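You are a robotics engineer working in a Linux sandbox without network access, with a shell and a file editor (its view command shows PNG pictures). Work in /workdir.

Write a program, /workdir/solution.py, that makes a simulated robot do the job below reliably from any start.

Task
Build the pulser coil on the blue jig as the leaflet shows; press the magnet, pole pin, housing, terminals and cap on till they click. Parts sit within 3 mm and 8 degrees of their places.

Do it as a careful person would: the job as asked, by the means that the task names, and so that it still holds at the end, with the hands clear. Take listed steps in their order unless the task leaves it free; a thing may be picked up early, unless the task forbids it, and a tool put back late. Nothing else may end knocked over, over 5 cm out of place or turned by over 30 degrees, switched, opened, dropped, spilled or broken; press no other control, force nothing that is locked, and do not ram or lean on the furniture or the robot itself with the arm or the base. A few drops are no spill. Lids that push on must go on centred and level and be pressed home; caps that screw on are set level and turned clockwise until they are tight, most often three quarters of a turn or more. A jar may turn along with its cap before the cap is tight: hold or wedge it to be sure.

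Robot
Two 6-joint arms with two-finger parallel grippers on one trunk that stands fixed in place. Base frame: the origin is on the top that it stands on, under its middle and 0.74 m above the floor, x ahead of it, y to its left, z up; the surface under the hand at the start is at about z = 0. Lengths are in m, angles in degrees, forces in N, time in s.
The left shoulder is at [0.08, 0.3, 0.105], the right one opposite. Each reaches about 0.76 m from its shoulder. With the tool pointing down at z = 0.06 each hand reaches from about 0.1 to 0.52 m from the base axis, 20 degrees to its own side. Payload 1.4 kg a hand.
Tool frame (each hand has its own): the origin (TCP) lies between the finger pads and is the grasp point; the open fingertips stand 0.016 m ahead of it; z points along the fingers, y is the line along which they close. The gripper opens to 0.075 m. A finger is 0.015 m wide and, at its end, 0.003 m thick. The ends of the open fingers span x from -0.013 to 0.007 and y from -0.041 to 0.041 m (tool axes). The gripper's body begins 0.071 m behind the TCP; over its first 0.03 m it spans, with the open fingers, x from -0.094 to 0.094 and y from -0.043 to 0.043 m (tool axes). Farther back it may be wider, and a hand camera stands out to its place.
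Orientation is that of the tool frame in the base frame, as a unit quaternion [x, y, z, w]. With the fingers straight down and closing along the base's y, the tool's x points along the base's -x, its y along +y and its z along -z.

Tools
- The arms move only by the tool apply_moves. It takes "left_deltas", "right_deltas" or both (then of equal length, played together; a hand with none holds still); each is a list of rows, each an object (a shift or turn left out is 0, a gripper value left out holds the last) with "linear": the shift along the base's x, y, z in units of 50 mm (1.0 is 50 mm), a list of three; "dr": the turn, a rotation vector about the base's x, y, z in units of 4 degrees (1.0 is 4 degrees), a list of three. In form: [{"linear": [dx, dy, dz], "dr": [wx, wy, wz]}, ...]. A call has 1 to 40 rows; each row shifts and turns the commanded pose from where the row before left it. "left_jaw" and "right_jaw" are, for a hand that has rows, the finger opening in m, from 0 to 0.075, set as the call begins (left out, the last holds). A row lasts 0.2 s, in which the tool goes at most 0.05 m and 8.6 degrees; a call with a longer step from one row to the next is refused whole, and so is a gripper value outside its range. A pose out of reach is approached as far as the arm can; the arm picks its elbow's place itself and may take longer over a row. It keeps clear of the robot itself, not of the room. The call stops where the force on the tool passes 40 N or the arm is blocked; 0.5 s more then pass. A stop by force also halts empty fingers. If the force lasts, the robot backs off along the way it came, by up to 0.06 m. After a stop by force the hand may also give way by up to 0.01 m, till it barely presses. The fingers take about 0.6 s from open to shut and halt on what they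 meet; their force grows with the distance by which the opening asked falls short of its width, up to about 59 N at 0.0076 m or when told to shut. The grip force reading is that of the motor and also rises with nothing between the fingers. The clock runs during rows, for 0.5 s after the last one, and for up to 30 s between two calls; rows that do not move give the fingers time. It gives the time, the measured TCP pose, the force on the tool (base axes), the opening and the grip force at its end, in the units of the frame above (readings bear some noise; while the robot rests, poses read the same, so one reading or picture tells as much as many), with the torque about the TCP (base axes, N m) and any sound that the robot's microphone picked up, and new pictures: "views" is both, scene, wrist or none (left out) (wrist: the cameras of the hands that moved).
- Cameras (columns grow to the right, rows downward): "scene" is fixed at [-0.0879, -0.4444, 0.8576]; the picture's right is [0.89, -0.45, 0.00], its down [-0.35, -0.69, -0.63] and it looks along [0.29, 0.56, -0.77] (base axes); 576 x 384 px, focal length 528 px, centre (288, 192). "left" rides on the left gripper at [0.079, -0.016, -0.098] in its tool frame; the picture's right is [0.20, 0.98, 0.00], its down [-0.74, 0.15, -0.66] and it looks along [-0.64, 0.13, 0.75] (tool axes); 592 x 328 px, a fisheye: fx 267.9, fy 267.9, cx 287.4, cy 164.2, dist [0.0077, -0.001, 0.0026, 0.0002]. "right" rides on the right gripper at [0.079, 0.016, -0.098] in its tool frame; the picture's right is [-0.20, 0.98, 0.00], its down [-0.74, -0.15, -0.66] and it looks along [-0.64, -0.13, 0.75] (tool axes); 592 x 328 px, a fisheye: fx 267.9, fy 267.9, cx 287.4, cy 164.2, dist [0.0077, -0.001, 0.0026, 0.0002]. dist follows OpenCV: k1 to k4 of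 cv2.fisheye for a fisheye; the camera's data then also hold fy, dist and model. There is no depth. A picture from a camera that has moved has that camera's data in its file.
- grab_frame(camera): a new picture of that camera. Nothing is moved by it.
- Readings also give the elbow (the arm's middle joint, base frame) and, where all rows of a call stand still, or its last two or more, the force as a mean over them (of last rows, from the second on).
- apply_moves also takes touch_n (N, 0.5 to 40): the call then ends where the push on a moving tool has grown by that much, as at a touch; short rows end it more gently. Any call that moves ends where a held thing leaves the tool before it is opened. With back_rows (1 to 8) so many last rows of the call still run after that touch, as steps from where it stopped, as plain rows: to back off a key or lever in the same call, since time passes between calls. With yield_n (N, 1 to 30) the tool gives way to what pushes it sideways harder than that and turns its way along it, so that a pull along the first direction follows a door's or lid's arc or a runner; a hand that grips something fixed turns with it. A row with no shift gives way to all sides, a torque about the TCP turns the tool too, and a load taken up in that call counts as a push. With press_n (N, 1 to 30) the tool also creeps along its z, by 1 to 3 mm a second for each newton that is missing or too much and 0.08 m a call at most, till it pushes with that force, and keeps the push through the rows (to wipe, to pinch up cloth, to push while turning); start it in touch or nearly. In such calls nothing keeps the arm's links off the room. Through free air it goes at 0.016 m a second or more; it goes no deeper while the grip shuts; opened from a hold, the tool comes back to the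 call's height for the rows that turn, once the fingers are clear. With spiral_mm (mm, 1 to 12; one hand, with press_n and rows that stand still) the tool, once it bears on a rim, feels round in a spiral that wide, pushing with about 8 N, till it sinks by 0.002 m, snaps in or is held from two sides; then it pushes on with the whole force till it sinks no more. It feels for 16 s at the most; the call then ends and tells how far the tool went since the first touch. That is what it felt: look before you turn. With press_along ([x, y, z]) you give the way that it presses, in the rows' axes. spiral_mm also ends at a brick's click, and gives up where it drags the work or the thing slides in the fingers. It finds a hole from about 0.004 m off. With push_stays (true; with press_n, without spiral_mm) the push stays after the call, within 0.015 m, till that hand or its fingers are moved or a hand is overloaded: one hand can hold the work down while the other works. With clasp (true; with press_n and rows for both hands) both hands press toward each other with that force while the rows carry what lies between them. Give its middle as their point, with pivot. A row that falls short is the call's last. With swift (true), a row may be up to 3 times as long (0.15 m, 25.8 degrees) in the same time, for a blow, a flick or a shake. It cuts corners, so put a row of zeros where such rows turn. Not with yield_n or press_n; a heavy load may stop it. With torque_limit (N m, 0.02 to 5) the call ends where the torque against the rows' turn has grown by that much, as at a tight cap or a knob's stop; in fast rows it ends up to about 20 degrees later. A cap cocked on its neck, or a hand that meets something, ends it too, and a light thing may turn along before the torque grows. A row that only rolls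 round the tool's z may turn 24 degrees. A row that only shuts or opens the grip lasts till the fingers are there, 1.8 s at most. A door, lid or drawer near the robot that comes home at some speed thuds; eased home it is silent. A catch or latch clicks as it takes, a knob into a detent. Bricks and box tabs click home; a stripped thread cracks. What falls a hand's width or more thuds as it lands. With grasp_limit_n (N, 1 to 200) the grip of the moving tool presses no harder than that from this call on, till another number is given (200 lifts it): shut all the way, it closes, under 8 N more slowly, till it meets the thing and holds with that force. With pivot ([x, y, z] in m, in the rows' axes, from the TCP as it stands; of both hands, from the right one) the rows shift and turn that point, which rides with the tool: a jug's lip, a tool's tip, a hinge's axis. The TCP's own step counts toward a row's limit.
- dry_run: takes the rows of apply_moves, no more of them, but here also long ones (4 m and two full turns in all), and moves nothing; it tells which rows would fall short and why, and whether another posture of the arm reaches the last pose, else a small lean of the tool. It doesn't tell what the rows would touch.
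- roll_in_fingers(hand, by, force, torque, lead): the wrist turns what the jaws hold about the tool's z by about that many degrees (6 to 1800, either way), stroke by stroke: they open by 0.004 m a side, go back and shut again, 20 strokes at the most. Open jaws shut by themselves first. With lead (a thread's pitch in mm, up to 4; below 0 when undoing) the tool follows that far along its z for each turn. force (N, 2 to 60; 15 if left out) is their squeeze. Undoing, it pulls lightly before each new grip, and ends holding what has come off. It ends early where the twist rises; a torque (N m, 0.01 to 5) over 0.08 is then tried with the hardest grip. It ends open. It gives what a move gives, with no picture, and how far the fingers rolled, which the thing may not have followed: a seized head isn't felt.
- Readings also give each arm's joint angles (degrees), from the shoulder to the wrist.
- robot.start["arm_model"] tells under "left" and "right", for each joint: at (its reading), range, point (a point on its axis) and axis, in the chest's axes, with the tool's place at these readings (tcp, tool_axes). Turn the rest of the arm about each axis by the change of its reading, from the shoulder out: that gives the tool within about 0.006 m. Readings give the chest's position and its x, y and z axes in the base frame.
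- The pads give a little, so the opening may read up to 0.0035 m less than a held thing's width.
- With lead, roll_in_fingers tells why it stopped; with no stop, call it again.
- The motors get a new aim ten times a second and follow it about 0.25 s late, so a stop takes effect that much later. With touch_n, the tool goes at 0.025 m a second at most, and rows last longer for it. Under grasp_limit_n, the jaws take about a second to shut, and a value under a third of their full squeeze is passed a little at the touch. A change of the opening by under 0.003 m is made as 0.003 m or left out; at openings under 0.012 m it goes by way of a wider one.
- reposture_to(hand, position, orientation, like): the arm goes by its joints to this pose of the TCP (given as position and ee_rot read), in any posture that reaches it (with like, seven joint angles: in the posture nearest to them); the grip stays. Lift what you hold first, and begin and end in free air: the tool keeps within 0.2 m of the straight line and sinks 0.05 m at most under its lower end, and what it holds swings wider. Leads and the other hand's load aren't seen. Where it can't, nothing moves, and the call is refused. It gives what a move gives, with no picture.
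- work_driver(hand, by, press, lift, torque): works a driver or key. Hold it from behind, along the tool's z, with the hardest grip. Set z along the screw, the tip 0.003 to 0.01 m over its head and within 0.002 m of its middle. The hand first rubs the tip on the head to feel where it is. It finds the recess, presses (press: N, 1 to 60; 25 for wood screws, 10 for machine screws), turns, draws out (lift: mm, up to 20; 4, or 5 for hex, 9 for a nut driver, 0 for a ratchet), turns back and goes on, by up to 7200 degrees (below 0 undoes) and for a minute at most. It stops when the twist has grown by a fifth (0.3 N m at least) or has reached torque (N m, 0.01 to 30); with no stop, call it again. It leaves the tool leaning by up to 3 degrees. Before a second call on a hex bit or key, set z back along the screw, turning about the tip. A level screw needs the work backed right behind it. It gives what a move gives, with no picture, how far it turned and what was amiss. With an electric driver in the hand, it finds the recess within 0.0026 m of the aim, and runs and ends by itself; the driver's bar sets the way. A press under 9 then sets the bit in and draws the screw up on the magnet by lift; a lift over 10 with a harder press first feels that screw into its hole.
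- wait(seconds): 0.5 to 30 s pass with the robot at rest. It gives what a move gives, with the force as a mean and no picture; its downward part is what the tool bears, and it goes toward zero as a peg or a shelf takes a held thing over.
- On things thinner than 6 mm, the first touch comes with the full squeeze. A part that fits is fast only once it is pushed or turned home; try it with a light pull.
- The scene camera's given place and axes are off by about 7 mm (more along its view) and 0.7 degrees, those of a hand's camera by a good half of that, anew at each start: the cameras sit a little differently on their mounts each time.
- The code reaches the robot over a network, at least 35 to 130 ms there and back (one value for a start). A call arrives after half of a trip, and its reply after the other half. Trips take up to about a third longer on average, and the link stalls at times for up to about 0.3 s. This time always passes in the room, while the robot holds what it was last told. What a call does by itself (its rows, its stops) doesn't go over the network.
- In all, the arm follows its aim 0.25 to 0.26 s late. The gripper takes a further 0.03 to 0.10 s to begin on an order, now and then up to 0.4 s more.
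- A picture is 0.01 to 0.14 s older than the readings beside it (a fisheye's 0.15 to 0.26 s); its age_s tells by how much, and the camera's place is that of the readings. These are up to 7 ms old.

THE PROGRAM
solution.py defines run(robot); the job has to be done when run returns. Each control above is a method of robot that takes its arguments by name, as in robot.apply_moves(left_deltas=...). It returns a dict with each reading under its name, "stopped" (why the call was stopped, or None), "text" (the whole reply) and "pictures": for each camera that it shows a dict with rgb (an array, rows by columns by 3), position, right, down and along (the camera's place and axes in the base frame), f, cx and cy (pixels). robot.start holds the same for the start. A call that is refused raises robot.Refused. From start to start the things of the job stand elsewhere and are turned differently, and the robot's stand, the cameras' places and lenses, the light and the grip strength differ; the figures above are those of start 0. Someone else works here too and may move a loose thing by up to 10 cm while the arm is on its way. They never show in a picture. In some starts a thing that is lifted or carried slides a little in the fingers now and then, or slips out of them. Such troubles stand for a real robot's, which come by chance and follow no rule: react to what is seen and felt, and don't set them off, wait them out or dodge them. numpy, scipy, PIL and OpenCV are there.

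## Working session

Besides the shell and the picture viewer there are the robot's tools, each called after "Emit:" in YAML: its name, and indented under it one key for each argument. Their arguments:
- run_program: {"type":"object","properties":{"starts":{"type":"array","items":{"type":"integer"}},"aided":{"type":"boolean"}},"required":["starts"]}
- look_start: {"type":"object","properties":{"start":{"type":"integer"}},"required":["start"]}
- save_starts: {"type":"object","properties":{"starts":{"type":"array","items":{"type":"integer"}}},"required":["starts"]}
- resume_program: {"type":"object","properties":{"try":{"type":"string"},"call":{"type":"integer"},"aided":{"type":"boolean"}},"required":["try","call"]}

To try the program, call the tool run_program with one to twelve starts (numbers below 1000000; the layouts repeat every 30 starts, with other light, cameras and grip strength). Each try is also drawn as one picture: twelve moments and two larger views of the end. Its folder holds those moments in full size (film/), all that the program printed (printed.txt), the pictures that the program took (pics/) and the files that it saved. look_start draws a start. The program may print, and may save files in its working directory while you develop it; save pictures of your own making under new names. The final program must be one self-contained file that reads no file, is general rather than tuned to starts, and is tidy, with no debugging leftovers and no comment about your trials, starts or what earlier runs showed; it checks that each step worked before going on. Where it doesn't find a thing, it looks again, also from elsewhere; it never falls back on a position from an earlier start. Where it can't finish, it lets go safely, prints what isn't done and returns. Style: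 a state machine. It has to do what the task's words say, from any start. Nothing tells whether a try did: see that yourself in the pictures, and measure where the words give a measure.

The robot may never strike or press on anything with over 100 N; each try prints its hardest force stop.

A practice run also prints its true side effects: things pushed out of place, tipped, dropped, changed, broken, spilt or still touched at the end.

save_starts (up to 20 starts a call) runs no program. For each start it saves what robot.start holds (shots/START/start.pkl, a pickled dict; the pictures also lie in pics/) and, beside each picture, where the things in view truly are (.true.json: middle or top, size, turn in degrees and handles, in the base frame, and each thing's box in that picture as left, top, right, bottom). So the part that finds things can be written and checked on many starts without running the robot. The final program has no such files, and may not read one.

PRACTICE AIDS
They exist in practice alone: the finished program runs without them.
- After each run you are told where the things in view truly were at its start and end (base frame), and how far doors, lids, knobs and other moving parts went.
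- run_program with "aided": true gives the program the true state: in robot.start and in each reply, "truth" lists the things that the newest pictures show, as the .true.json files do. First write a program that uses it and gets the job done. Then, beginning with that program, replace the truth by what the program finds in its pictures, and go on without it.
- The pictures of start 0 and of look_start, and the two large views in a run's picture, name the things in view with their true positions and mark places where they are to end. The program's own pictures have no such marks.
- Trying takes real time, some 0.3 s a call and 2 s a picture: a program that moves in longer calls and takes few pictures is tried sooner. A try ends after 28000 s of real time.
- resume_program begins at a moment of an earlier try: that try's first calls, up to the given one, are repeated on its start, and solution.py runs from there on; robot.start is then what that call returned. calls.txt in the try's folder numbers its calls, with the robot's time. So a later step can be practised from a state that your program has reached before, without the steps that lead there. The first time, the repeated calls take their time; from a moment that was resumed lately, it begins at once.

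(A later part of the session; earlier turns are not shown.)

```bash
cd /workdir && cat src/a_geometry.py src/b_vision.py
```

```text
"""Build the pulser coil on the blue jig.

The leaflet's order is: bracket, magnet, pole pin, bobbin, housing, two terminals, cap.
Every thing is known by its shape. The edges of these shapes are fitted to the pictures, and
one Kalman filter turns the fits into the true places of the hands, the jig and the parts.
A state machine (class Job, at the end) takes each part from the bench to its seat.
"""
from copy import copy
from dataclasses import dataclass, replace
from enum import Enum, auto
from functools import cached_property, lru_cache
from itertools import islice, product

import cv2
import numpy as np
from scipy.linalg import block_diag
from scipy.spatial import ConvexHull
from scipy.spatial.transform import Rotation

MM = 0.001
DEG = np.pi / 180
AHEAD, ACROSS, UP = np.eye(3)


# ------------------------------------------------------------------------------- geometry

def unit(v):
    return v / np.maximum(np.linalg.norm(v, axis=-1, keepdims=True), 1e-12)


def norm(v):
    return np.linalg.norm(v, axis=-1)


def turn(vector):
    return cv2.Rodrigues(np.array(vector, float))[0]


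def turn_vector(matrix):
    return Rotation.from_matrix(matrix).as_rotvec()


def turn_between(a, b):
    """The least turn that takes direction a to direction b, as a rotation vector."""
    axis = np.cross(a, b)
    return unit(axis) * np.arctan2(norm(axis), np.dot(a, b))


def bearing(v):
    return np.arctan2(v[1], v[0])


def towards(angle):
    return np.array([np.cos(angle), np.sin(angle), 0])


def wrapped(angle):
    return (angle + np.pi) % (2 * np.pi) - np.pi


def tilt_of(a):
    return np.arccos(np.clip(a[2, 2], -1, 1))


def pose(position=(0, 0, 0), rotation=np.eye(3)):
    out = np.eye(4)
    out[:3, :3], out[:3, 3] = rotation, position
    return out


def inverse(a):
    return pose(-a[:3, :3].T @ a[:3, 3], a[:3, :3].T)


def apply(a, points):
    return np.asarray(points) @ a[:3, :3].T + a[:3, 3]


def gap(a, b):
    """The shift and the turn (six numbers) that take pose a to pose b."""
    return np.concatenate([b[:3, 3] - a[:3, 3], turn_vector(b[:3, :3] @ a[:3, :3].T)])


def shifted(a, step):
    """Pose a after a shift (three numbers) or a shift and a turn about its origin (six)."""
    rotation = a[:3, :3] if len(step) == 3 else turn(step[3:]) @ a[:3, :3]
    return pose(a[:3, 3] + step[:3], rotation)


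def hand_pose(position, heading, lean=0.0):
    """Fingers down, the camera facing along heading, the fingertips leaning that way by lean."""
    return pose(position, turn(UP * heading) @ turn(ACROSS * (np.pi - lean)))


def spread(shift_mm, turn_deg):
    """Standard deviations of a pose; each argument is one number or three."""
    return np.r_[np.broadcast_to(shift_mm, 3) * MM, np.broadcast_to(turn_deg, 3) * DEG]


class Chain:
    """The kinematics of one arm."""

    MOVING = [0, 1, 3, 4, 5, 6]

    def __init__(self, model, chest):
        at, limits, points, axes = (np.array(model[key], float)[self.MOVING]
                                    for key in ("at", "range", "point", "axis"))
        self.rest, self.limits = at * DEG, limits * DEG
        self.points, self.axes = points + chest, unit(axes)
        self.foot = self.points[0] * [1, 1, 0]
        self.tool = pose(np.add(model["tcp"], chest),
                         turn(turn_vector(np.transpose(model["tool_axes"]))))

    def links(self, joints):
        frames = [np.eye(4)]
        for point, axis, angle in zip(self.points, self.axes, joints - self.rest):
            rotation = turn(axis * angle)
            frames.append(frames[-1] @ pose(point - rotation @ point, rotation))
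        return np.array(frames[1:])

    def forward(self, joints):
        return self.links(joints)[-1] @ self.tool

    def motion(self, joints):
        """The tool's pose and, a row for each joint, how that joint shifts and turns it."""
        frames = self.links(joints)
        tool = frames[-1] @ self.tool
        axes = np.einsum("nij,nj->ni", frames[:, :3, :3], self.axes)
        points = np.einsum("nij,nj->ni", frames[:, :3, :3], self.points) + frames[:, :3, 3]
        return tool, np.hstack([np.cross(axes, tool[:3, 3] - points), axes])

    def solve(self, goal, seed=None):
        """Joint angles for a tool pose, regardless of the joints' ranges; None if out of reach."""
        if seed is None:
            out = bearing(goal[:3, 3] - self.foot)
            roll = wrapped(bearing(goal[:3, 1]) - out - np.pi / 2)
            seed = [out * np.sign(self.axes[0, 2]), *self.rest[1:5], roll * np.sign(self.axes[5, 2])]
        joints = np.array(seed, float)
        for _ in range(16):
            tool, rates = self.motion(joints)
            error = gap(tool, goal)
            if np.abs(error).max() < 1e-6:
                return joints
            step = np.linalg.solve(rates @ rates.T + 1e-6 * np.eye(6), rates @ error)
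            joints += step * min(1, 0.5 / np.abs(step).max())
        return None

    def room(self, joints):
        """How far the joints are from their nearest end; below zero if beyond it."""
        if joints is None:
            return -1.0
        return min((joints - self.limits[:, 0]).min(), (self.limits[:, 1] - joints).min(),
                   (joints[2] - 25 * DEG) / 3)


# --------------------------------------------------------------------- pictures and shapes

RUN = 5  # edge samples that are judged together

# Hues, as log(red / green) and log(blue / green) less those of the bench, and how much they vary.
HUES = {"wood": (0.35, -0.14, 0.13), "blue": (-0.21, 0.55, 0.28), "red": (1.35, 0.03, 0.5),
        "green": (-0.64, -0.43, 0.38), "grey": (0.2, 0.12, 0.15)}


class View:
    """One picture, with its lens and the camera's pose."""

    def __init__(self, picture):
        self.rgb = np.asarray(picture["rgb"], np.float32)
        self.focal = np.array([picture["f"], picture.get("fy", picture["f"])])
        self.centre = np.array([picture["cx"], picture["cy"]]) - 0.5
        self.fisheye = np.r_[picture["dist"][::-1], 1] if picture.get("model") == "fisheye" else None
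        axes = np.transpose([picture["right"], picture["down"], picture["along"]])
        self.pose = pose(picture["position"], turn(turn_vector(axes)))
        self.blockers = []

    def in_blue(self):
        """The same view with only the blueness of each pixel, which shading hardly changes."""
        logs, view = np.log(self.rgb + 8), copy(self)
        view.rgb = np.clip(logs[..., 2] - logs[..., :2].mean(-1), 0, 0.5) * 200
        view.slopes, view.soft_slopes = image_slopes(view.rgb, 0.8), image_slopes(view.rgb, 1.8)
        return view

    @cached_property
    def evened(self):
        """The same view with its shadows lifted, so that faint edges show in them."""
        view = copy(self)
        view.rgb = 150 * np.log(self.rgb + 25)
        view.slopes, view.soft_slopes = image_slopes(view.rgb, 0.6), image_slopes(view.rgb, 1.2)
        return view

    @cached_property
    def paints(self):
        """For each paint, how much each pixel looks like it. Steel mirrors what is around it,
        so it shows only by edges that run in all directions."""
        red, green, blue = cv2.split(np.log(cv2.GaussianBlur(self.rgb, (0, 0), 0.8) + 6))
        hue, light = np.dstack([red - green, blue - green]), (red + green + blue) / 3
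        near = hue[:len(hue) // 2:4, ::4].reshape(-1, 2)
        usual = (-0.17, -0.16)
        hue -= np.median([usual, *near[norm(near - usual) < 0.16]], axis=0)
        paints = {name: 1 / (1 + (norm(hue - np.float32((a, b))) / far) ** 6) for name, (a, b, far) in HUES.items()}
        around = cv2.medianBlur(np.uint8(light[::4, ::4] * 40), 27)
        lighter = light - cv2.resize(around, light.shape[::-1]) / np.float32(40)
        paints["white"] = paints["grey"] * np.clip(lighter / 0.3, 0, 1)
        paints["black"] = paints["grey"] ** 0.5 * np.clip(-lighter / 0.3 - 0.4, 0, 1)
        dx, dy = self.evened.slopes
        xx, xy, yy = (cv2.GaussianBlur((a * b).sum(-1), (0, 0), 3) for a, b in ((dx, dx), (dx, dy), (dy, dy)))
        least = np.maximum(0.47 * (xx + yy) - np.hypot((xx - yy) / 2, xy), 0)
        paints["steel"] = least / (least + 40)
        return paints

    @cached_property
    def slopes(self):
        return image_slopes(self.rgb, 0.6)

    @cached_property
    def soft_slopes(self):
        return image_slopes(self.rgb, 1.2)

    def pixels(self, local):
        """Pixels of points in the camera's frame."""
        if self.fisheye is None:
            return local[..., :2] / local[..., 2:] * self.focal + self.centre
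        off = np.maximum(norm(local[..., :2])[..., None], 1e-9)
        angle = np.arctan2(off, local[..., 2:])
        radius = angle * np.polyval(self.fisheye, angle ** 2)
        return local[..., :2] / off * radius * self.focal + self.centre

    def project(self, points):
        return self.pixels(apply(inverse(self.pose), points))

    def shows(self, pixels):
        inside = ((pixels > 3) & (pixels < np.array(self.rgb.shape[1::-1]) - 4)).all(-1)
        return inside & (self.fisheye is None or norm(pixels - self.centre) < 1.04 * self.focal[0])

    def sees(self, points):
        """The pixels of points in the room, and how well each is seen: 0 if not at all."""
        local = apply(inverse(self.pose), points)
        pixels = self.pixels(local)
        seen = self.shows(pixels)
        for shape, where, _ in self.blockers:
            back = inverse(where)
            seen[seen] = ~shape.hides(back[:3, 3], apply(back, local[seen]), 4 * MM)
        return pixels.astype(np.float32), seen * (0.25 / np.maximum(norm(local), 0.18)) ** 3

    def rays(self, pixels):
        flat = (np.asarray(pixels, float) - self.centre) / self.focal
        off = np.maximum(norm(flat)[..., None], 1e-9)
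        angle = np.arctan(off)
        if self.fisheye is not None:
            for _ in range(4):
                angle = off / np.polyval(self.fisheye, angle ** 2)
        return np.concatenate([flat / off * np.sin(angle), np.cos(angle)], -1) @ self.pose[:3, :3].T

    def on_level(self, pixels, height):
        """Where the rays of these pixels meet a level plane."""
        rays = self.rays(pixels)
        return self.pose[:3, 3] + rays * (height - self.pose[2, 3]) / np.minimum(rays[..., 2:], -0.01)


def image_slopes(image, blur):
    smooth = cv2.GaussianBlur(image, (0, 0), blur)
    return [cv2.Sobel(smooth, -1, dx, 1 - dx, ksize=1) / 2 for dx in (1, 0)]


class Shape:
    """A rigid thing: convex solids and the edges that a camera can see of it. Sizes are in mm,
    heights count from its foot, and its origin lies at half its height."""

    def __init__(self, height=0.0, pitch=2.5):
        self.height, self.pitch = height * MM, pitch
        self.solids, self.corners = [], np.zeros((0, 3))
        self.points = self.steps = self.outward = np.zeros((0, RUN, 3))
        self.radius = np.zeros((0, RUN, 1))
        self.creased = np.zeros(0, bool)

    def _metres(self, corners):
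        return np.asarray(corners, float) * MM - UP * self.height / 2

    def _wire(self, corners, radius, outward, creased=True):
        def runs(a):
            return ((a[1:] + a[:-1]) / 2).reshape(-1, RUN, a.shape[1])
        corners = self._metres(corners)
        count = len(corners) // RUN
        self.points = np.r_[self.points, runs(corners)]
        self.steps = np.r_[self.steps, np.diff(corners, axis=0).reshape(-1, RUN, 3)]
        self.outward = np.r_[self.outward, unit(runs(np.broadcast_to(outward, corners.shape)))]
        self.radius = np.r_[self.radius, runs(np.linspace(*np.broadcast_to(radius, 2), len(corners))[:, None] * MM)]
        self.creased = np.r_[self.creased, np.full(count, creased)]
        return self

    def line(self, a, b, radius=0.0, outward=(0, 0, 0), creased=True):
        count = max(1, round(norm(np.subtract(b, a)) / self.pitch))
        return self._wire(np.linspace(a, b, count * RUN + 1), radius, outward, creased)

    def circle(self, width, z, x=0.0, bevel=0.0, facing=1):
        angle = np.linspace(0, 2 * np.pi, max(6, round(np.pi * width / self.pitch)) * RUN + 1)
        out = np.c_[np.cos(angle), np.sin(angle), 0 * angle]
        return self._wire(out * (width / 2 - bevel) + [x, 0, z - facing * bevel], bevel, out + facing * UP)

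    def solid(self, corners):
        self.corners = np.r_[self.corners, self._metres(corners)]
        planes = ConvexHull(self._metres(corners)).equations
        planes = planes[np.unique(planes.round(6), axis=0, return_index=True)[1]]
        self.solids.append(planes + [0, 0, 0, 0.03 * MM])
        return self

    def block(self, length, width, low, high, x=0.0, bevel=0.0, creased=True):
        signs = np.array(list(product((-1, 1), repeat=3)))
        middle, half = np.array([x, 0, (low + high) / 2]), np.array([length, width, high - low]) / 2
        for p, q in product(signs, signs):
            if (q - p).sum() == 2 and (q >= p).all():
                self.line(middle + p * (half - bevel), middle + q * (half - bevel), bevel, p + q, creased)
        return self.solid(middle + signs * (half - 0.3 * bevel))

    def drum(self, width, low, high, bevel=0.0):
        """A cylinder or, with two widths, a cone."""
        widths = np.broadcast_to(width, 2)
        self.circle(widths[0], low, 0, bevel, -1).circle(widths[1], high, 0, bevel)
        for side in (-1, 1):
            self.line((0, 0, low + bevel), (0, 0, high - bevel), side * widths / 2)
        return self.solid([towards(a) * (w / 2 - 0.3 * bevel) + UP * z for a in np.arange(16) * np.pi / 8
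                           for w, z in zip(widths, (low + 0.3 * bevel, high - 0.3 * bevel))])

    def contour(self, eye):
        """The edges as seen from eye, and which of them can show at all. A rounded edge shows
        where the line of sight grazes it, or else as a crease."""
        side = unit(np.cross(self.steps, self.points - eye))
        lean = (side * self.outward).sum(-1, keepdims=True)
        crease = (np.abs(lean) < 0.707) & self.outward.any(-1, keepdims=True)
        way = np.where(crease, self.outward, np.where(lean < 0, -side, side))
        return self.points + way * self.radius, self.creased[:, None] | ~crease[..., 0]

    def distance(self, points):
        """About how far these points lie outside of it."""
        return np.min([(points @ planes[:, :3].T + planes[:, 3]).max(-1) for planes in self.solids], axis=0)

    def lowest(self, place):
        return apply(place, self.corners)[:, 2].min()

    def hides(self, eye, points, margin=0.0):
        hidden = np.zeros(points.shape[:-1], bool)
        for planes in self.solids:
            rate = (points - eye) @ planes[:, :3].T + 1e-12
            cross = (margin - planes[:, :3] @ eye - planes[:, 3]) / rate
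            enter = np.where(rate < 0, cross, 0).max(-1)
            hidden |= enter < np.where(rate > 0, cross, 1).min(-1, initial=1)
        return hidden


class Outline:
    """The visible edges of a shape at a place in a camera's frame."""

    def __init__(self, view, shape, place, blockers):
        eye = inverse(place)[:3, 3]
        points, seen = shape.contour(eye)
        seen &= ~shape.hides(eye, points)
        whole = seen.all(1).sum()
        local = apply(place, points)
        for other, where, margin in blockers:
            back = inverse(where)
            seen[seen] = ~other.hides(back[:3, 3], apply(back, local[seen]), margin)
        at = view.pixels(local)
        keep = (seen & view.shows(at)).all(1)
        self.view, self.points, self.at = view, points[keep], at[keep]
        self.share = keep.sum() / whole
        along = view.pixels(apply(place, self.points + shape.steps[keep] / 100)) - self.at
        self.length = norm(along).sum(1) * 100
        self.normal = unit(along[..., ::-1] * [1, -1]).astype(np.float32)

    def contrast(self, slopes, offsets, method):
        """The colour step across each run of edge samples, at each offset."""
        spots = (self.at[:, :, None] + offsets).astype(np.float32)
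        flat = spots.reshape(-1, spots.shape[2], 2)
        total = sum(np.einsum("grsc,gr->gsc",
                              cv2.remap(image, flat, None, method).reshape(*spots.shape[:3], -1),
                              self.normal[..., k]) for k, image in enumerate(slopes))
        return np.sqrt(np.einsum("gsc,gsc->gs", total, total)) / RUN

    def nearest_edges(self, reach):
        """For each run: how many pixels away the picture has an edge, and how strong it is."""
        far = np.ceil(reach * 2.5 + 0.5)
        steps = np.arange(-far, far + 0.1, 0.5)
        power = self.contrast(self.view.slopes, self.normal[:, :, None] * steps[:, None], cv2.INTER_CUBIC)
        a, b, c = power[:, :-2], power[:, 1:-1], power[:, 2:]
        merit = ((b >= a) & (b > c)) * np.sqrt(b) * np.exp(-0.5 * (steps[1:-1] / reach) ** 2)
        best = np.arange(len(merit)), merit.argmax(1)
        a, b, c, found = a[best], b[best], c[best], merit[best] > 0
        offset = steps[1:-1][best[1]] + 0.25 * (a - c) / np.minimum(a - 2 * b + c, -1e-6)
        return offset * found, b * found

    def rates(self, place, ways):
        """By how many pixels each run moves across itself for each way of moving the shape."""
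        moved = np.array([apply(shifted(place, way * 1e-4), self.points) for way in ways])
        return ((self.view.pixels(moved) - self.at) * self.normal).sum(-1).mean(-1).T * 1e4

    def sweep(self, shifts):
        """How well the outline lies on edges when it is slid over the picture."""
        power = self.contrast(self.view.soft_slopes, shifts, cv2.INTER_LINEAR)
        return self.length @ (power / (power + 6)) / self.length.sum()


@dataclass
class Match:
    """A shape fitted to a picture."""

    place: np.ndarray
    certainty: np.ndarray  # information matrix, in units of the expected spread
    score: float  # share of the visible outline that lies on edges
    share: float  # share of the outline that is visible
    surprise: float  # squared distance from the expected place, in standard deviations

    @property
    def merit(self):
        return self.score - 0.002 * self.surprise


def refine(view, shape, expected, ways, start, blockers, reaches=(2, 1.4, 1, 0.8, 0.8)):
    """Pull a shape's outline onto the nearest edges. The rows of ways span its expected spread."""
    place = start
    for reach in reaches:
        outline = Outline(view, shape, place, blockers)
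        if len(outline.at) < 5:
            return None
        offset, power = outline.nearest_edges(reach)
        rates = outline.rates(place, ways)
        off = np.linalg.solve(ways.T, gap(expected, place))
        crisp = power ** 2 / (power ** 2 + 25)
        step = np.zeros(6)
        for scale in (1.0, 0.8, 0.7):
            agree = crisp / (1 + ((offset - rates @ step) / (scale * reach)) ** 2) ** 1.5
            weight = agree * np.minimum(outline.length / 6, 1.5) / 0.35 ** 2
            certainty = rates.T @ (rates * weight[:, None])
            step = np.linalg.solve(certainty + np.eye(6), rates.T @ (weight * offset) - off)
        place = shifted(place, step @ ways)
    score = outline.length @ agree / outline.length.sum()
    return Match(place, certainty, score, outline.share, ((off + step) ** 2).sum())


def match(view, shape, expected, ways, blockers):
    """Find a shape near where it is expected: slide some likely outlines over the picture and
    refine the best of them. None if it isn't in view."""
    outline = Outline(view, shape, expected, blockers)
    if len(outline.at) < 5:
        return None
    middle = outline.points.mean((0, 1))
    spot = view.pixels(apply(expected, middle))
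    slide = np.array([view.pixels(apply(shifted(expected, way * 1e-4), middle)) - spot for way in ways]) * 1e4
    undo = np.linalg.pinv(slide)
    reach = np.clip(3 * norm(slide.T).max(), 3, 50)
    steps = np.linspace(-reach, reach, 2 * int(min(reach, 8 + reach / 3)) + 1)
    shifts = np.array(list(product(steps, steps)))
    shifts = shifts[norm(shifts) <= reach]

    # The other ways change the outline's form; those that matter are tried in steps.
    reform = np.eye(6) - slide @ undo
    _, sizes, mixes = np.linalg.svd(outline.rates(expected, reform @ ways), full_matrices=False)
    counts = np.minimum(sizes[:3] / np.sqrt(len(outline.at)), (3, 1, 1)).astype(int)
    starts = []
    for amounts in product(*(np.arange(-n, n + 1) * 2 / (n + 0.5) for n in counts)):
        mix = np.array(amounts) @ mixes[:3] @ reform
        outline = Outline(view, shape, shifted(expected, mix @ ways), blockers)
        if len(outline.at) >= 5:
            offs = mix + shifts @ undo
            scores = outline.sweep(shifts) - 0.002 * (offs ** 2).sum(1)
            starts.append((scores.max(), shifted(expected, offs[scores.argmax()] @ ways)))
    starts = [start for _, start in sorted(starts, key=lambda s: -s[0])[:3]]
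    reaches = (3, 2.4) * (len(starts) > 1) + (1.8, 1.4, 1, 0.8, 0.8)
    found = [refine(view, shape, expected, ways, start, blockers, reaches) for start in starts]
    found.append(refine(view, shape, expected, ways, expected, blockers))
    return max(filter(None, found), key=lambda m: m.merit, default=None)
```

```bash
cd /workdir && cat src/c_things.py src/d_belief.py
```

```text
# ------------------------------------------------------------------------------ the things

JIG_TOP = 16 * MM
BOARD_TOP = 9 * MM
FINGERTIP = np.array([[6.3, 0, 15.8], [-6.9, 0, 15.2]]) * MM  # its two corners, in tool axes


def jig_shape():
    """The blue block, its two pins and the strap that bolts it down."""
    shape = Shape(pitch=4).block(104.4, 64.4, -16, 0, bevel=1.5, creased=False)
    for end in (-1, 1):
        shape.solid(list(product((end * 32, end * 36), (-2, 2), (0, 9))))
        shape.solid(list(product((end * 59, end * 68), (-4.5, 4.5), (-13, -9))))
    return shape.solid(list(product((-75, 75), (-13, 13), (-16, -13))))


def board_shape(length, sockets=()):
    shape = Shape(pitch=6).block(length, 130, -9, 0)
    for y in sockets:
        shape.solid([towards(a) * 6.5 + (50, y, z) for a in np.arange(8) * np.pi / 4 for z in (0, 9)])
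    return shape


def bracket_shape():
    shape = Shape(12).block(82, 17.5, 0, 2).block(45.1, 29.1, 2, 7, bevel=0.6)
    shape.drum(20.5, 7, 12).circle(15, 12)
    for end in (-1, 1):
        shape.circle(6.2, 2, end * 34.1).block(7, 23.4, 6.4, 12, end * 16.2, bevel=0.6)
    return shape


def housing_shape():
    shape = Shape(30.4).block(45, 29, 0, 30.4).circle(8.1, 30.4)
    for end in (-1, 1):
        shape.circle(4.1, 30.4, end * 15.5)
        shape.line((-21, end * 13, 0), (21, end * 13, 0)).line((end * 21, -13, 0), (end * 21, 13, 0))
    return shape


@lru_cache(maxsize=32)
def finger_shape(opening):
    """Both fingers in tool axes, at an opening in mm."""
    shape = Shape(pitch=4)
    for side in (-1, 1):
        def corners(*points):
            return [(x, side * (opening / 2 - 0.1 + out), z) for x, out, z in points]
        edge = corners((-41, 1.65, -25), (-6.9, 0, 14.2), (6.3, 0, 15), (6.3, 2.9, 15),
                       (6.5, 7.6, -12.1), (6.5, 17.6, -36))
        for a, b in zip(edge, edge[1:]):
            shape.line(a, b)
        shape.solid(edge[:5] + corners((6.5, 0, -25), (-30, 7, -12)))
        shape.solid(corners((6.5, 0, -12.1), (6.5, 7.6, -12.1), (-29, 1.7, -12.1), (-29, 7, -12.1),
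                            (6.5, 2, -62), (6.5, 28, -62), (-72, 3.5, -62), (-72, 20, -62)))
    return shape.solid(list(product((-94, 7), (-66, 66), (-100, -58))))


@dataclass(eq=False)
class Kind:
    """A kind of part. Lengths are given in mm and kept in m."""

    name: str
    shape: Shape
    paint: str
    size: tuple  # length and width where the fingers hold it
    bare: float  # how much of it stays below the fingertips
    seat: float  # height of its foot above the jig, once it is home
    travel: float  # how far it slides from the rim of its seat until it is home
    tipped: tuple = (90,)  # the other ways it can lie, as turns about its x in degrees
    clicks: bool = True

    def __post_init__(self):
        self.size = np.broadcast_to(self.size, 2) * MM
        self.bare, self.seat, self.travel = self.bare * MM, self.seat * MM, self.travel * MM
        self.height, self.round = self.shape.height, self.size[0] == self.size[1]
        self.radius = norm(self.shape.corners).max()

    @cached_property
    def rests(self):
        """All the ways it can lie on a level surface."""
        rests = []
        for tilt in (0, *self.tipped):
            span = 2 * np.pi if tilt % 180 else np.pi * (not self.round)
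            headings = np.linspace(0, span, int(span * self.radius / (5 * MM)) + 1, endpoint=False)
            rests += [turn(UP * heading) @ turn(AHEAD * tilt * DEG) for heading in headings]
        return rests


BOARDS = board_shape(200), board_shape(160, sockets=(-30, 30))
BRACKET = Kind("bracket", bracket_shape(), "white",
               size=(45, 29), bare=2.3, seat=0, travel=9, tipped=(180,), clicks=False)
MAGNET = Kind("magnet", Shape(10).drum(14, 0, 10, bevel=0.6), "black", size=14, bare=5.8, seat=7, travel=5)
PIN = Kind("pole pin", Shape(25).drum(14, 0, 3).drum(6.9, 3, 23).drum((6.9, 5.1), 23, 25), "steel",
           size=7, bare=9, seat=17, travel=0, tipped=(100,))
BOBBIN = Kind("bobbin", Shape(13).drum(22, 0, 0.8).drum(19.2, 0.8, 12.2).drum(22, 12.2, 13).circle(7.5, 13), "white",
              size=22, bare=1.5, seat=20, travel=22, clicks=False)
HOUSING = Kind("housing", housing_shape(), "black", size=(45, 29), bare=15, seat=7, travel=26, tipped=(90, 180))
TERMINAL = Kind("terminal", Shape(25).drum(11, 7, 18, bevel=0.5).drum((1.9, 3.6), 0, 3).drum(3.6, 3, 8)
                .drum(3.2, 17, 25, bevel=0.4), "green", size=11, bare=9.5, seat=30.4, travel=7)
CAP = Kind("cap", Shape(12).drum(14, 0, 12, bevel=0.5).circle(7.4, 0), "red",
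           size=14, bare=4, seat=39, travel=3, tipped=(90, 180))

# The leaflet's steps: a kind of part, and where it goes along the jig.
STEPS = [(BRACKET, 0), (MAGNET, 0), (PIN, 0), (BOBBIN, 0), (HOUSING, 0),
         (TERMINAL, 15.5 * MM), (TERMINAL, -15.5 * MM), (CAP, 0)]


# ------------------------------------------------------------------- where things truly are

class Belief:
    """A Kalman filter over named groups of six small unknowns."""

    def __init__(self):
        self.slots, self.scales = {}, {}
        self.mean, self.cov = np.zeros(0), np.zeros((0, 0))

    def __getitem__(self, key):
        return self.mean[self.slots[key]]

    def reset(self, key, scale):
        if key not in self.slots:
            self.slots[key] = np.arange(6) + len(self.mean)
            self.mean, self.cov = np.r_[self.mean, np.zeros(6)], block_diag(self.cov, np.zeros((6, 6)))
        self.scales[key] = scale
        self.fade(key, 0.0)

    def fade(self, key, keep):
        """Forget part of what is known of a group."""
        slot, keep = self.slots[key], np.broadcast_to(keep, 6)
        self.mean[slot] *= keep
        self.cov[slot] *= keep[:, None]
        self.cov[:, slot] *= keep
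        self.loosen(key, self.scales[key] * np.sqrt(1 - keep ** 2))

    def loosen(self, key, scale):
        self.cov[self.slots[key], self.slots[key]] += scale ** 2

    def rates(self, where, keys):
        """How the pose where() changes with the unknowns of these groups."""
        now, rates = where(), np.zeros((6, len(self.mean)))
        for index in np.concatenate([self.slots[key] for key in set(keys)]):
            self.mean[index] += 1e-6
            rates[:, index] = gap(now, where()) * 1e6
            self.mean[index] -= 1e-6
        return rates

    def correct(self, rates, before, after, change):
        """Take in that a quantity with these rates went from covariance before to after."""
        gain = np.linalg.solve(before, rates @ self.cov).T
        self.mean += gain @ change
        self.cov -= gain @ (before - after) @ gain.T
        self.cov = (self.cov + self.cov.T) / 2

    def measure(self, rates, error, scale):
        before = rates @ self.cov @ rates.T + np.diag(np.square(scale))
        self.correct(rates, before, 0 * before, error)


class Thing:
    """Something whose pose is known more or less, in the room or on a carrier."""

    def __init__(self, belief, place, scale, shape=None, carrier=None, kind=None):
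        self.belief, self.shape, self.kind = belief, shape, kind
        self.put(place, scale, carrier)

    def put(self, place, scale, carrier=None):
        self.place, self.carrier = place, carrier
        self.belief.reset(self, scale)

    @property
    def keys(self):
        return [self] + (self.carrier.keys if self.carrier else [])

    def local(self):
        return shifted(self.place, self.belief[self])

    def pose(self):
        return self.carrier.pose() @ self.local() if self.carrier else self.local()

    @property
    def position(self):
        return self.pose()[:3, 3]

    def distance(self, points):
        return self.shape.distance(apply(inverse(self.pose()), points))

    def find(self, camera, view, others, least):
        """Look for it in a camera's picture and, if that share of its outline shows, learn from it."""
        def where():
            return inverse(camera.pose()) @ self.pose()

        expected = where()
        rates = self.belief.rates(where, camera.keys + self.keys)
        ray, size = expected[:3, 3], np.ptp(self.shape.points, axis=(0, 1)).max()
        blur = norm(ray) / view.focal[0] * 0.15
        depth = (2.5 if size > 0.04 else 14) * blur / size  # a small thing's size in a picture is deceptive
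        noise = block_diag(np.eye(3) * blur ** 2 + np.outer(ray, ray) * depth ** 2,
                           np.eye(3) * (4 * blur / size) ** 2)
        before = rates @ self.belief.cov @ rates.T + noise
        ways = np.linalg.cholesky(before).T
        back, line = inverse(camera.pose()), np.linspace(camera.position, self.position, 20)
        blockers = [(other.shape, back @ other.pose(), 0.6 * MM if other.carrier and other.carrier is camera.carrier else -0.3 * MM)
                    for other in others if other is not self and other.distance(line).min() < 0.7 * size]
        found = match(view, self.shape, expected, ways, blockers + view.blockers)
        if not found or found.score < least or found.surprise > 60:
            return None
        after = ways.T @ np.linalg.solve(found.certainty + np.eye(6), ways)
        self.belief.correct(rates, before, after, gap(expected, found.place))
        return found
```

```bash
cd /workdir && cat src/e_arm.py src/f_cell.py
```

```text
# -------------------------------------------------------------------------------- the arms

class Setback(Exception):
    """A step didn't work out."""


class Link:
    """The robot, its latest reply and the clicks that it has heard."""

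    def __init__(self, robot):
        self.robot, self.reply, self.clicks = robot, robot.start, 0

    def call(self, control, **arguments):
        try:
            reply = getattr(self.robot, control)(**arguments)
        except self.robot.Refused as refusal:
            raise Setback(f"the robot refused: {refusal}") from refusal
        self.clicks += any(line.startswith("heard") and ("snap" in line or "click" in line)
                           for line in reply["text"].splitlines())
        if control == "apply_moves":
            self.reply = reply
        return reply


class Arm:
    """One arm. Its methods take and give true poses; only aim and reading are the motors' own."""

    PLAY = np.array([0.15, 0.04, 0.04, 0.2, 0.15, 0.15]) * DEG
    STIFFNESS = np.array([80, 80, 80, 10, 10, 10])  # N m for each radian

    def __init__(self, name, link, belief):
        self.name, self.link, self.belief = name, link, belief
        self.chain = Chain(link.reply["arm_model"][name], np.array(link.reply["chest position"]))
        self.side = np.sign(self.chain.foot[1])
        self.keys = self.offsets, self.play, self.bend = [(name, k) for k in ("offsets", "play", "bend")]
        belief.reset(self.offsets, np.array([1.2, 1.0, 1.2, 2.5, 1.2, 3.0]) * DEG)
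        belief.reset(self.play, self.PLAY)
        belief.reset(self.bend, spread(1.5, 0.4))
        self.aim, self.give = self.reading, 0.0
        self.joints = self.chain.solve(self.reading)
        mount = inverse(self.reading) @ View(link.reply["pictures"][name]).pose
        self.camera = Thing(belief, mount, spread(3.2, 0.25), carrier=self)
        self.fingers = Thing(belief, np.eye(4), spread(0.01, 0.01), self.finger_shape(), self)
        self.held = None

    def value(self, what):
        return np.array(self.link.reply[f"{self.name}_{what}"])

    @property
    def reading(self):
        return pose(self.value("position"), Rotation.from_quat(self.value("ee_rot")).as_matrix())

    @property
    def opening(self):
        return float(self.value("gripper_width"))

    @property
    def force(self):
        return self.value("ft_force")

    def finger_shape(self):
        return finger_shape(round(self.opening / MM, 1))

    def points(self):
        return hand_points(round(self.opening / MM), round(self.opening / MM))

    def pose(self):
        joints = self.joints + self.belief[self.offsets] + self.belief[self.play]
        return shifted(shifted(self.chain.forward(joints), self.belief[self.bend]), UP * self.give)

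    def motor_joints(self, goal):
        joints = self.chain.solve(shifted(goal, -self.belief[self.bend]))
        return None if joints is None else joints - self.belief[self.offsets] - self.belief[self.play]

    def room(self, goal):
        return self.chain.room(self.motor_joints(goal))

    def within_reach(self, goal):
        """The goal, leaning away from the shoulder as little as the joints need."""
        axis = np.cross(unit((goal[:3, 3] - self.chain.foot) * [1, 1, 0]), UP)
        for lean in np.arange(0, 60, 2) * DEG:
            leaning = shifted(goal, np.r_[0, 0, 0, axis * lean])
            if self.room(leaning) > 2.5 * DEG:
                return leaning
        raise Setback(f"the {self.name} hand can't reach {goal[:3, 3].round(3)}")

    def aim_for(self, goal):
        joints = self.motor_joints(goal)
        if self.chain.room(joints) < 0:
            raise Setback(f"the {self.name} hand can't reach {goal[:3, 3].round(3)}")
        return self.chain.forward(joints)

    def rows(self, aims, pace):
        """The steps that lead through these aims, at most pace a row."""
        steps, last = [], self.aim
        for aim in aims:
            step = gap(last, aim)
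            count = int(max(norm(step[:3]) / pace, norm(step[3:]) / (8 * DEG))) + 1
            steps += [step / count] * count
            last = aim
        return steps

    def deltas(self, steps):
        return {f"{self.name}_deltas": [{"linear": (s[:3] / 0.05).tolist(), "dr": (s[3:] / (4 * DEG)).tolist()}
                                        for s in steps]}

    def send(self, aims, pace=0.03, rest=0, jaw=None, **options):
        """Lead the motors through these aims. False if the arm was stopped on the way."""
        steps = self.rows(aims, pace) + [np.zeros(6)] * rest
        if jaw is not None:
            options[f"{self.name}_jaw"] = float(np.clip(jaw, 0, 0.075))
        went = True
        while steps and went:
            before = self.reading
            reply = self.link.call("apply_moves", **self.deltas(steps[:40]), **options)
            self.note_motion(before)
            went = not (reply["stopped"] or "out of reach" in reply["text"] or "now the measured" in reply["text"])
            del steps[:40]
        self.aim = [self.aim, *aims][-1] if went else self.reading
        self.give = np.interp(self.lag / MM, (3, 8, 45), (0, 0.7, 2.6)) * MM  # of the links, unseen by the motors
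        return went

    def note_motion(self, before):
        """The farther the joints went, the less still holds of their play and the links' bend."""
        joints = self.chain.solve(self.reading, self.value("joint angles")[Chain.MOVING] * DEG)
        moved = gap(before, self.reading)
        way = norm(moved[:3]) + 0.15 * norm(moved[3:])
        self.belief.fade(self.play, np.exp(-0.005 - way / 0.06 - np.abs(joints - self.joints) / (1.5 * DEG)))
        self.belief.fade(self.bend, np.exp(-way / 0.5))
        self.joints = joints
        self.fingers.shape = self.finger_shape()

    def move(self, goals, **options):
        if not self.send([self.aim_for(goal) for goal in goals], **options):
            raise Setback(f"the {self.name} arm was stopped on its way")

    def nudge(self, step, **options):
        return self.send([shifted(self.aim, step)], **options)

    def settle(self, goal, within, tries=6):
        """Creep up to a nearby goal against the joints' friction."""
        for _ in range(tries):
            error = gap(self.pose(), goal)
            if norm(error[:3]) < within and norm(error[3:]) < 0.8 * DEG:
                return
            self.nudge(error * np.repeat([0.8, 0.5], 3), pace=0.004, rest=1)

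    @property
    def lag(self):
        """How far the motors aim below the tool; it tells how hard the hand bears down."""
        return self.reading[2, 3] - self.aim[2, 3]

    def lower(self, most):
        """Go down, by this much at most, till the hand bears lightly on something."""
        lowest = self.reading[2, 3] - most
        while self.reading[2, 3] > lowest:
            before = self.reading[2, 3]
            went = self.nudge(-UP * (7.5 * MM - min(self.lag, 5.5 * MM)), pace=0.002)
            if not went or before - self.reading[2, 3] < 0.8 * MM:
                return True
        return False

    def push(self, joints, point, force):
        """Aim the soft joints beyond these angles, so that the hand presses straight down at point."""
        load = -UP * force
        torques = self.chain.motion(joints)[1] @ np.r_[load, np.cross(point - self.pose()[:3, 3], load)]
        return self.send([self.chain.forward(joints + torques / self.STIFFNESS)], pace=0.004, rest=1)

    def set_jaw(self, opening, **options):
        self.send([], rest=3, jaw=opening, **options)

    def route(self, goal, height):
        """Poses that lead straight up, round the shoulder at this height, and down to the goal."""
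        def polar(a):
            out = (a[:3, 3] - self.chain.foot)[:2]
            twist = turn_vector(hand_pose(0 * UP, bearing(out))[:3, :3].T @ a[:3, :3])
            return np.r_[bearing(out), norm(out), a[2, 3], twist]

        def cartesian(p):
            position = self.chain.foot + [p[1] * np.cos(p[0]), p[1] * np.sin(p[0]), p[2]]
            return hand_pose(position, p[0]) @ pose(rotation=turn(p[3:]))

        corners = np.array([polar(a) for a in (self.pose(), self.pose(), goal, goal)])
        corners[1:3, 2] = np.maximum(corners[1:3, 2], height)
        poses = []
        for a, b in zip(corners, corners[1:]):
            count = int(np.ceil(norm((b - a) * [0.3, 1, 1, 0.2, 0.2, 0.2]) / 0.026))
            poses += [cartesian(p) for p in np.linspace(a, b, count + 1)[1:]]
        return [self.within_reach(a) for a in poses[:-1]] + [goal]

    def may_reach(self, goal):
        """Whether the robot's own check lets the arm go there without meeting itself."""
        route = self.route(goal, 0.1)
        aims = [self.aim] + [self.aim_for(a) for a in route[::-len(route) // 40][::-1]]
        reply = self.link.call("dry_run", **self.deltas([gap(a, b) for a, b in zip(aims, aims[1:])]))
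        return "short by" not in reply["text"]


# --------------------------------------------------------------------------- the workplace

@lru_cache(maxsize=32)
def hand_points(narrow, wide):
    """Points on the hand, in tool axes, while its jaws go between two openings (mm)."""
    points = list(product(np.linspace(-94, 94, 11), np.linspace(-45, 45, 5), (-71, -120)))
    for z in (15, 11, 6, 0, -7, -15, -25, -36, -48, -60):
        back = np.interp(z, (-62, 15), (-72, -6.9))
        outer = wide / 2 + np.interp(z, (-62, -12, 15), (28, 7.6, 2.9))
        points += product(np.linspace(back, 6.4, 6), (-outer, -narrow / 2, narrow / 2, outer), [z])
    return np.array(points) * MM


class Cell:
    """The robot at its bench, and all that it knows of both."""

    def __init__(self, robot):
        self.link, self.belief = Link(robot), Belief()
        self.arms = [Arm(name, self.link, self.belief) for name in ("right", "left")]
        self.parked = set()
        self.jig = self.bench = None
        self.boards, self.loose, self.built = [], [], []

    def photo(self, arm):
        view = View(self.link.call("grab_frame", camera=arm.name)["pictures"][arm.name])
        view.pose = arm.camera.pose()
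        view.blockers = [(arm.fingers.shape, inverse(arm.camera.local()), 0.8 * MM)]
        return view

    @property
    def fixtures(self):
        return [self.jig, *self.boards]

    @property
    def things(self):
        return self.fixtures + self.built + self.loose

    def sight(self, arm, view, thing, least=0.3):
        """Look for a thing in a hand's new picture and, if it is there, learn from it."""
        seen = view.in_blue() if thing is self.jig else copy(view) if thing is arm.fingers else view
        if thing is arm.fingers:
            seen.blockers = []
        found = thing.find(arm.camera, seen, self.things + [arm.held] * bool(arm.held), least)
        view.pose = arm.camera.pose()
        return found

    def touches(self, thing, corners, height):
        """Take in that the lowest of these corners of a thing is at this height."""
        def where():
            return pose(min(apply(thing.pose(), corners), key=lambda point: point[2]))

        rates = self.belief.rates(where, thing.keys)[2:3]
        self.belief.measure(rates, [height - where()[2, 3]], [0.4 * MM])

    def risk(self, tool, points, but=None):
        """A measure of how near points that ride on a tool come to anything: 3 for a touch."""
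        wanted = 0.07 * np.maximum(FINGERTIP[0, 2] - points[:, 2], 0)
        points = apply(tool, points)
        gaps = self.bench.gaps(points, wanted)
        for thing in (self.jig, *self.built, *self.loose):
            place = thing.pose()
            if thing is not but and norm(place[:3, 3] - tool[:3, 3]) < 0.2:
                gaps.append((thing.shape.distance(apply(inverse(place), points)) - wanted).min())
        return 3 * np.exp(-np.array(gaps) / (2.5 * MM)).sum()

    def way(self, arm, goal):
        """The lowest route to a goal that keeps the hand and its load well clear."""
        if not self.bench:
            return arm.route(goal, min(arm.pose()[2, 3], goal[2, 3]))
        points = hand_points(0, round(arm.opening / MM) + 5)
        if arm.held:
            points = np.r_[points, apply(arm.held.local(), arm.held.shape.corners)]
        routes = []
        for height in np.arange(0.075 if arm.held else 0.06, 0.16, 0.015):
            route = arm.route(goal, height)
            level = [a for a in route if a[2, 3] > height - MM]
            routes.append((max(self.risk(shifted(a, -UP * 8 * MM), points) for a in level), route))
            if routes[-1][0] < 0.1:
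                break
        return min(routes, key=lambda r: r[0])[1]

    def go(self, arm, goal, **options):
        for other in self.arms:
            if other is not arm:
                self.park(other)
        self.parked.discard(arm)
        arm.move(self.way(arm, goal), rest=1, **options)

    def park(self, arm):
        if arm not in self.parked:
            out = arm.side * 12 * DEG
            goal = hand_pose(arm.chain.foot + towards(out) * 0.23 + UP * 0.14, out)
            arm.move(self.way(arm, arm.within_reach(goal)))
            self.parked.add(arm)

    def look_at(self, arm, point, distance, lean, swing=0.0, **options):
        """A picture of a point from this far, just ahead of the fingertips; swing turns the hand."""
        tool = hand_pose(point, bearing(point - arm.chain.foot) - arm.side * swing, lean)
        camera = arm.camera.local()
        spot = apply(camera, unit(np.array([0, -0.22, 1])) * distance)
        self.go(arm, arm.within_reach(tool @ pose(-spot)), **options)
        return self.photo(arm)
```

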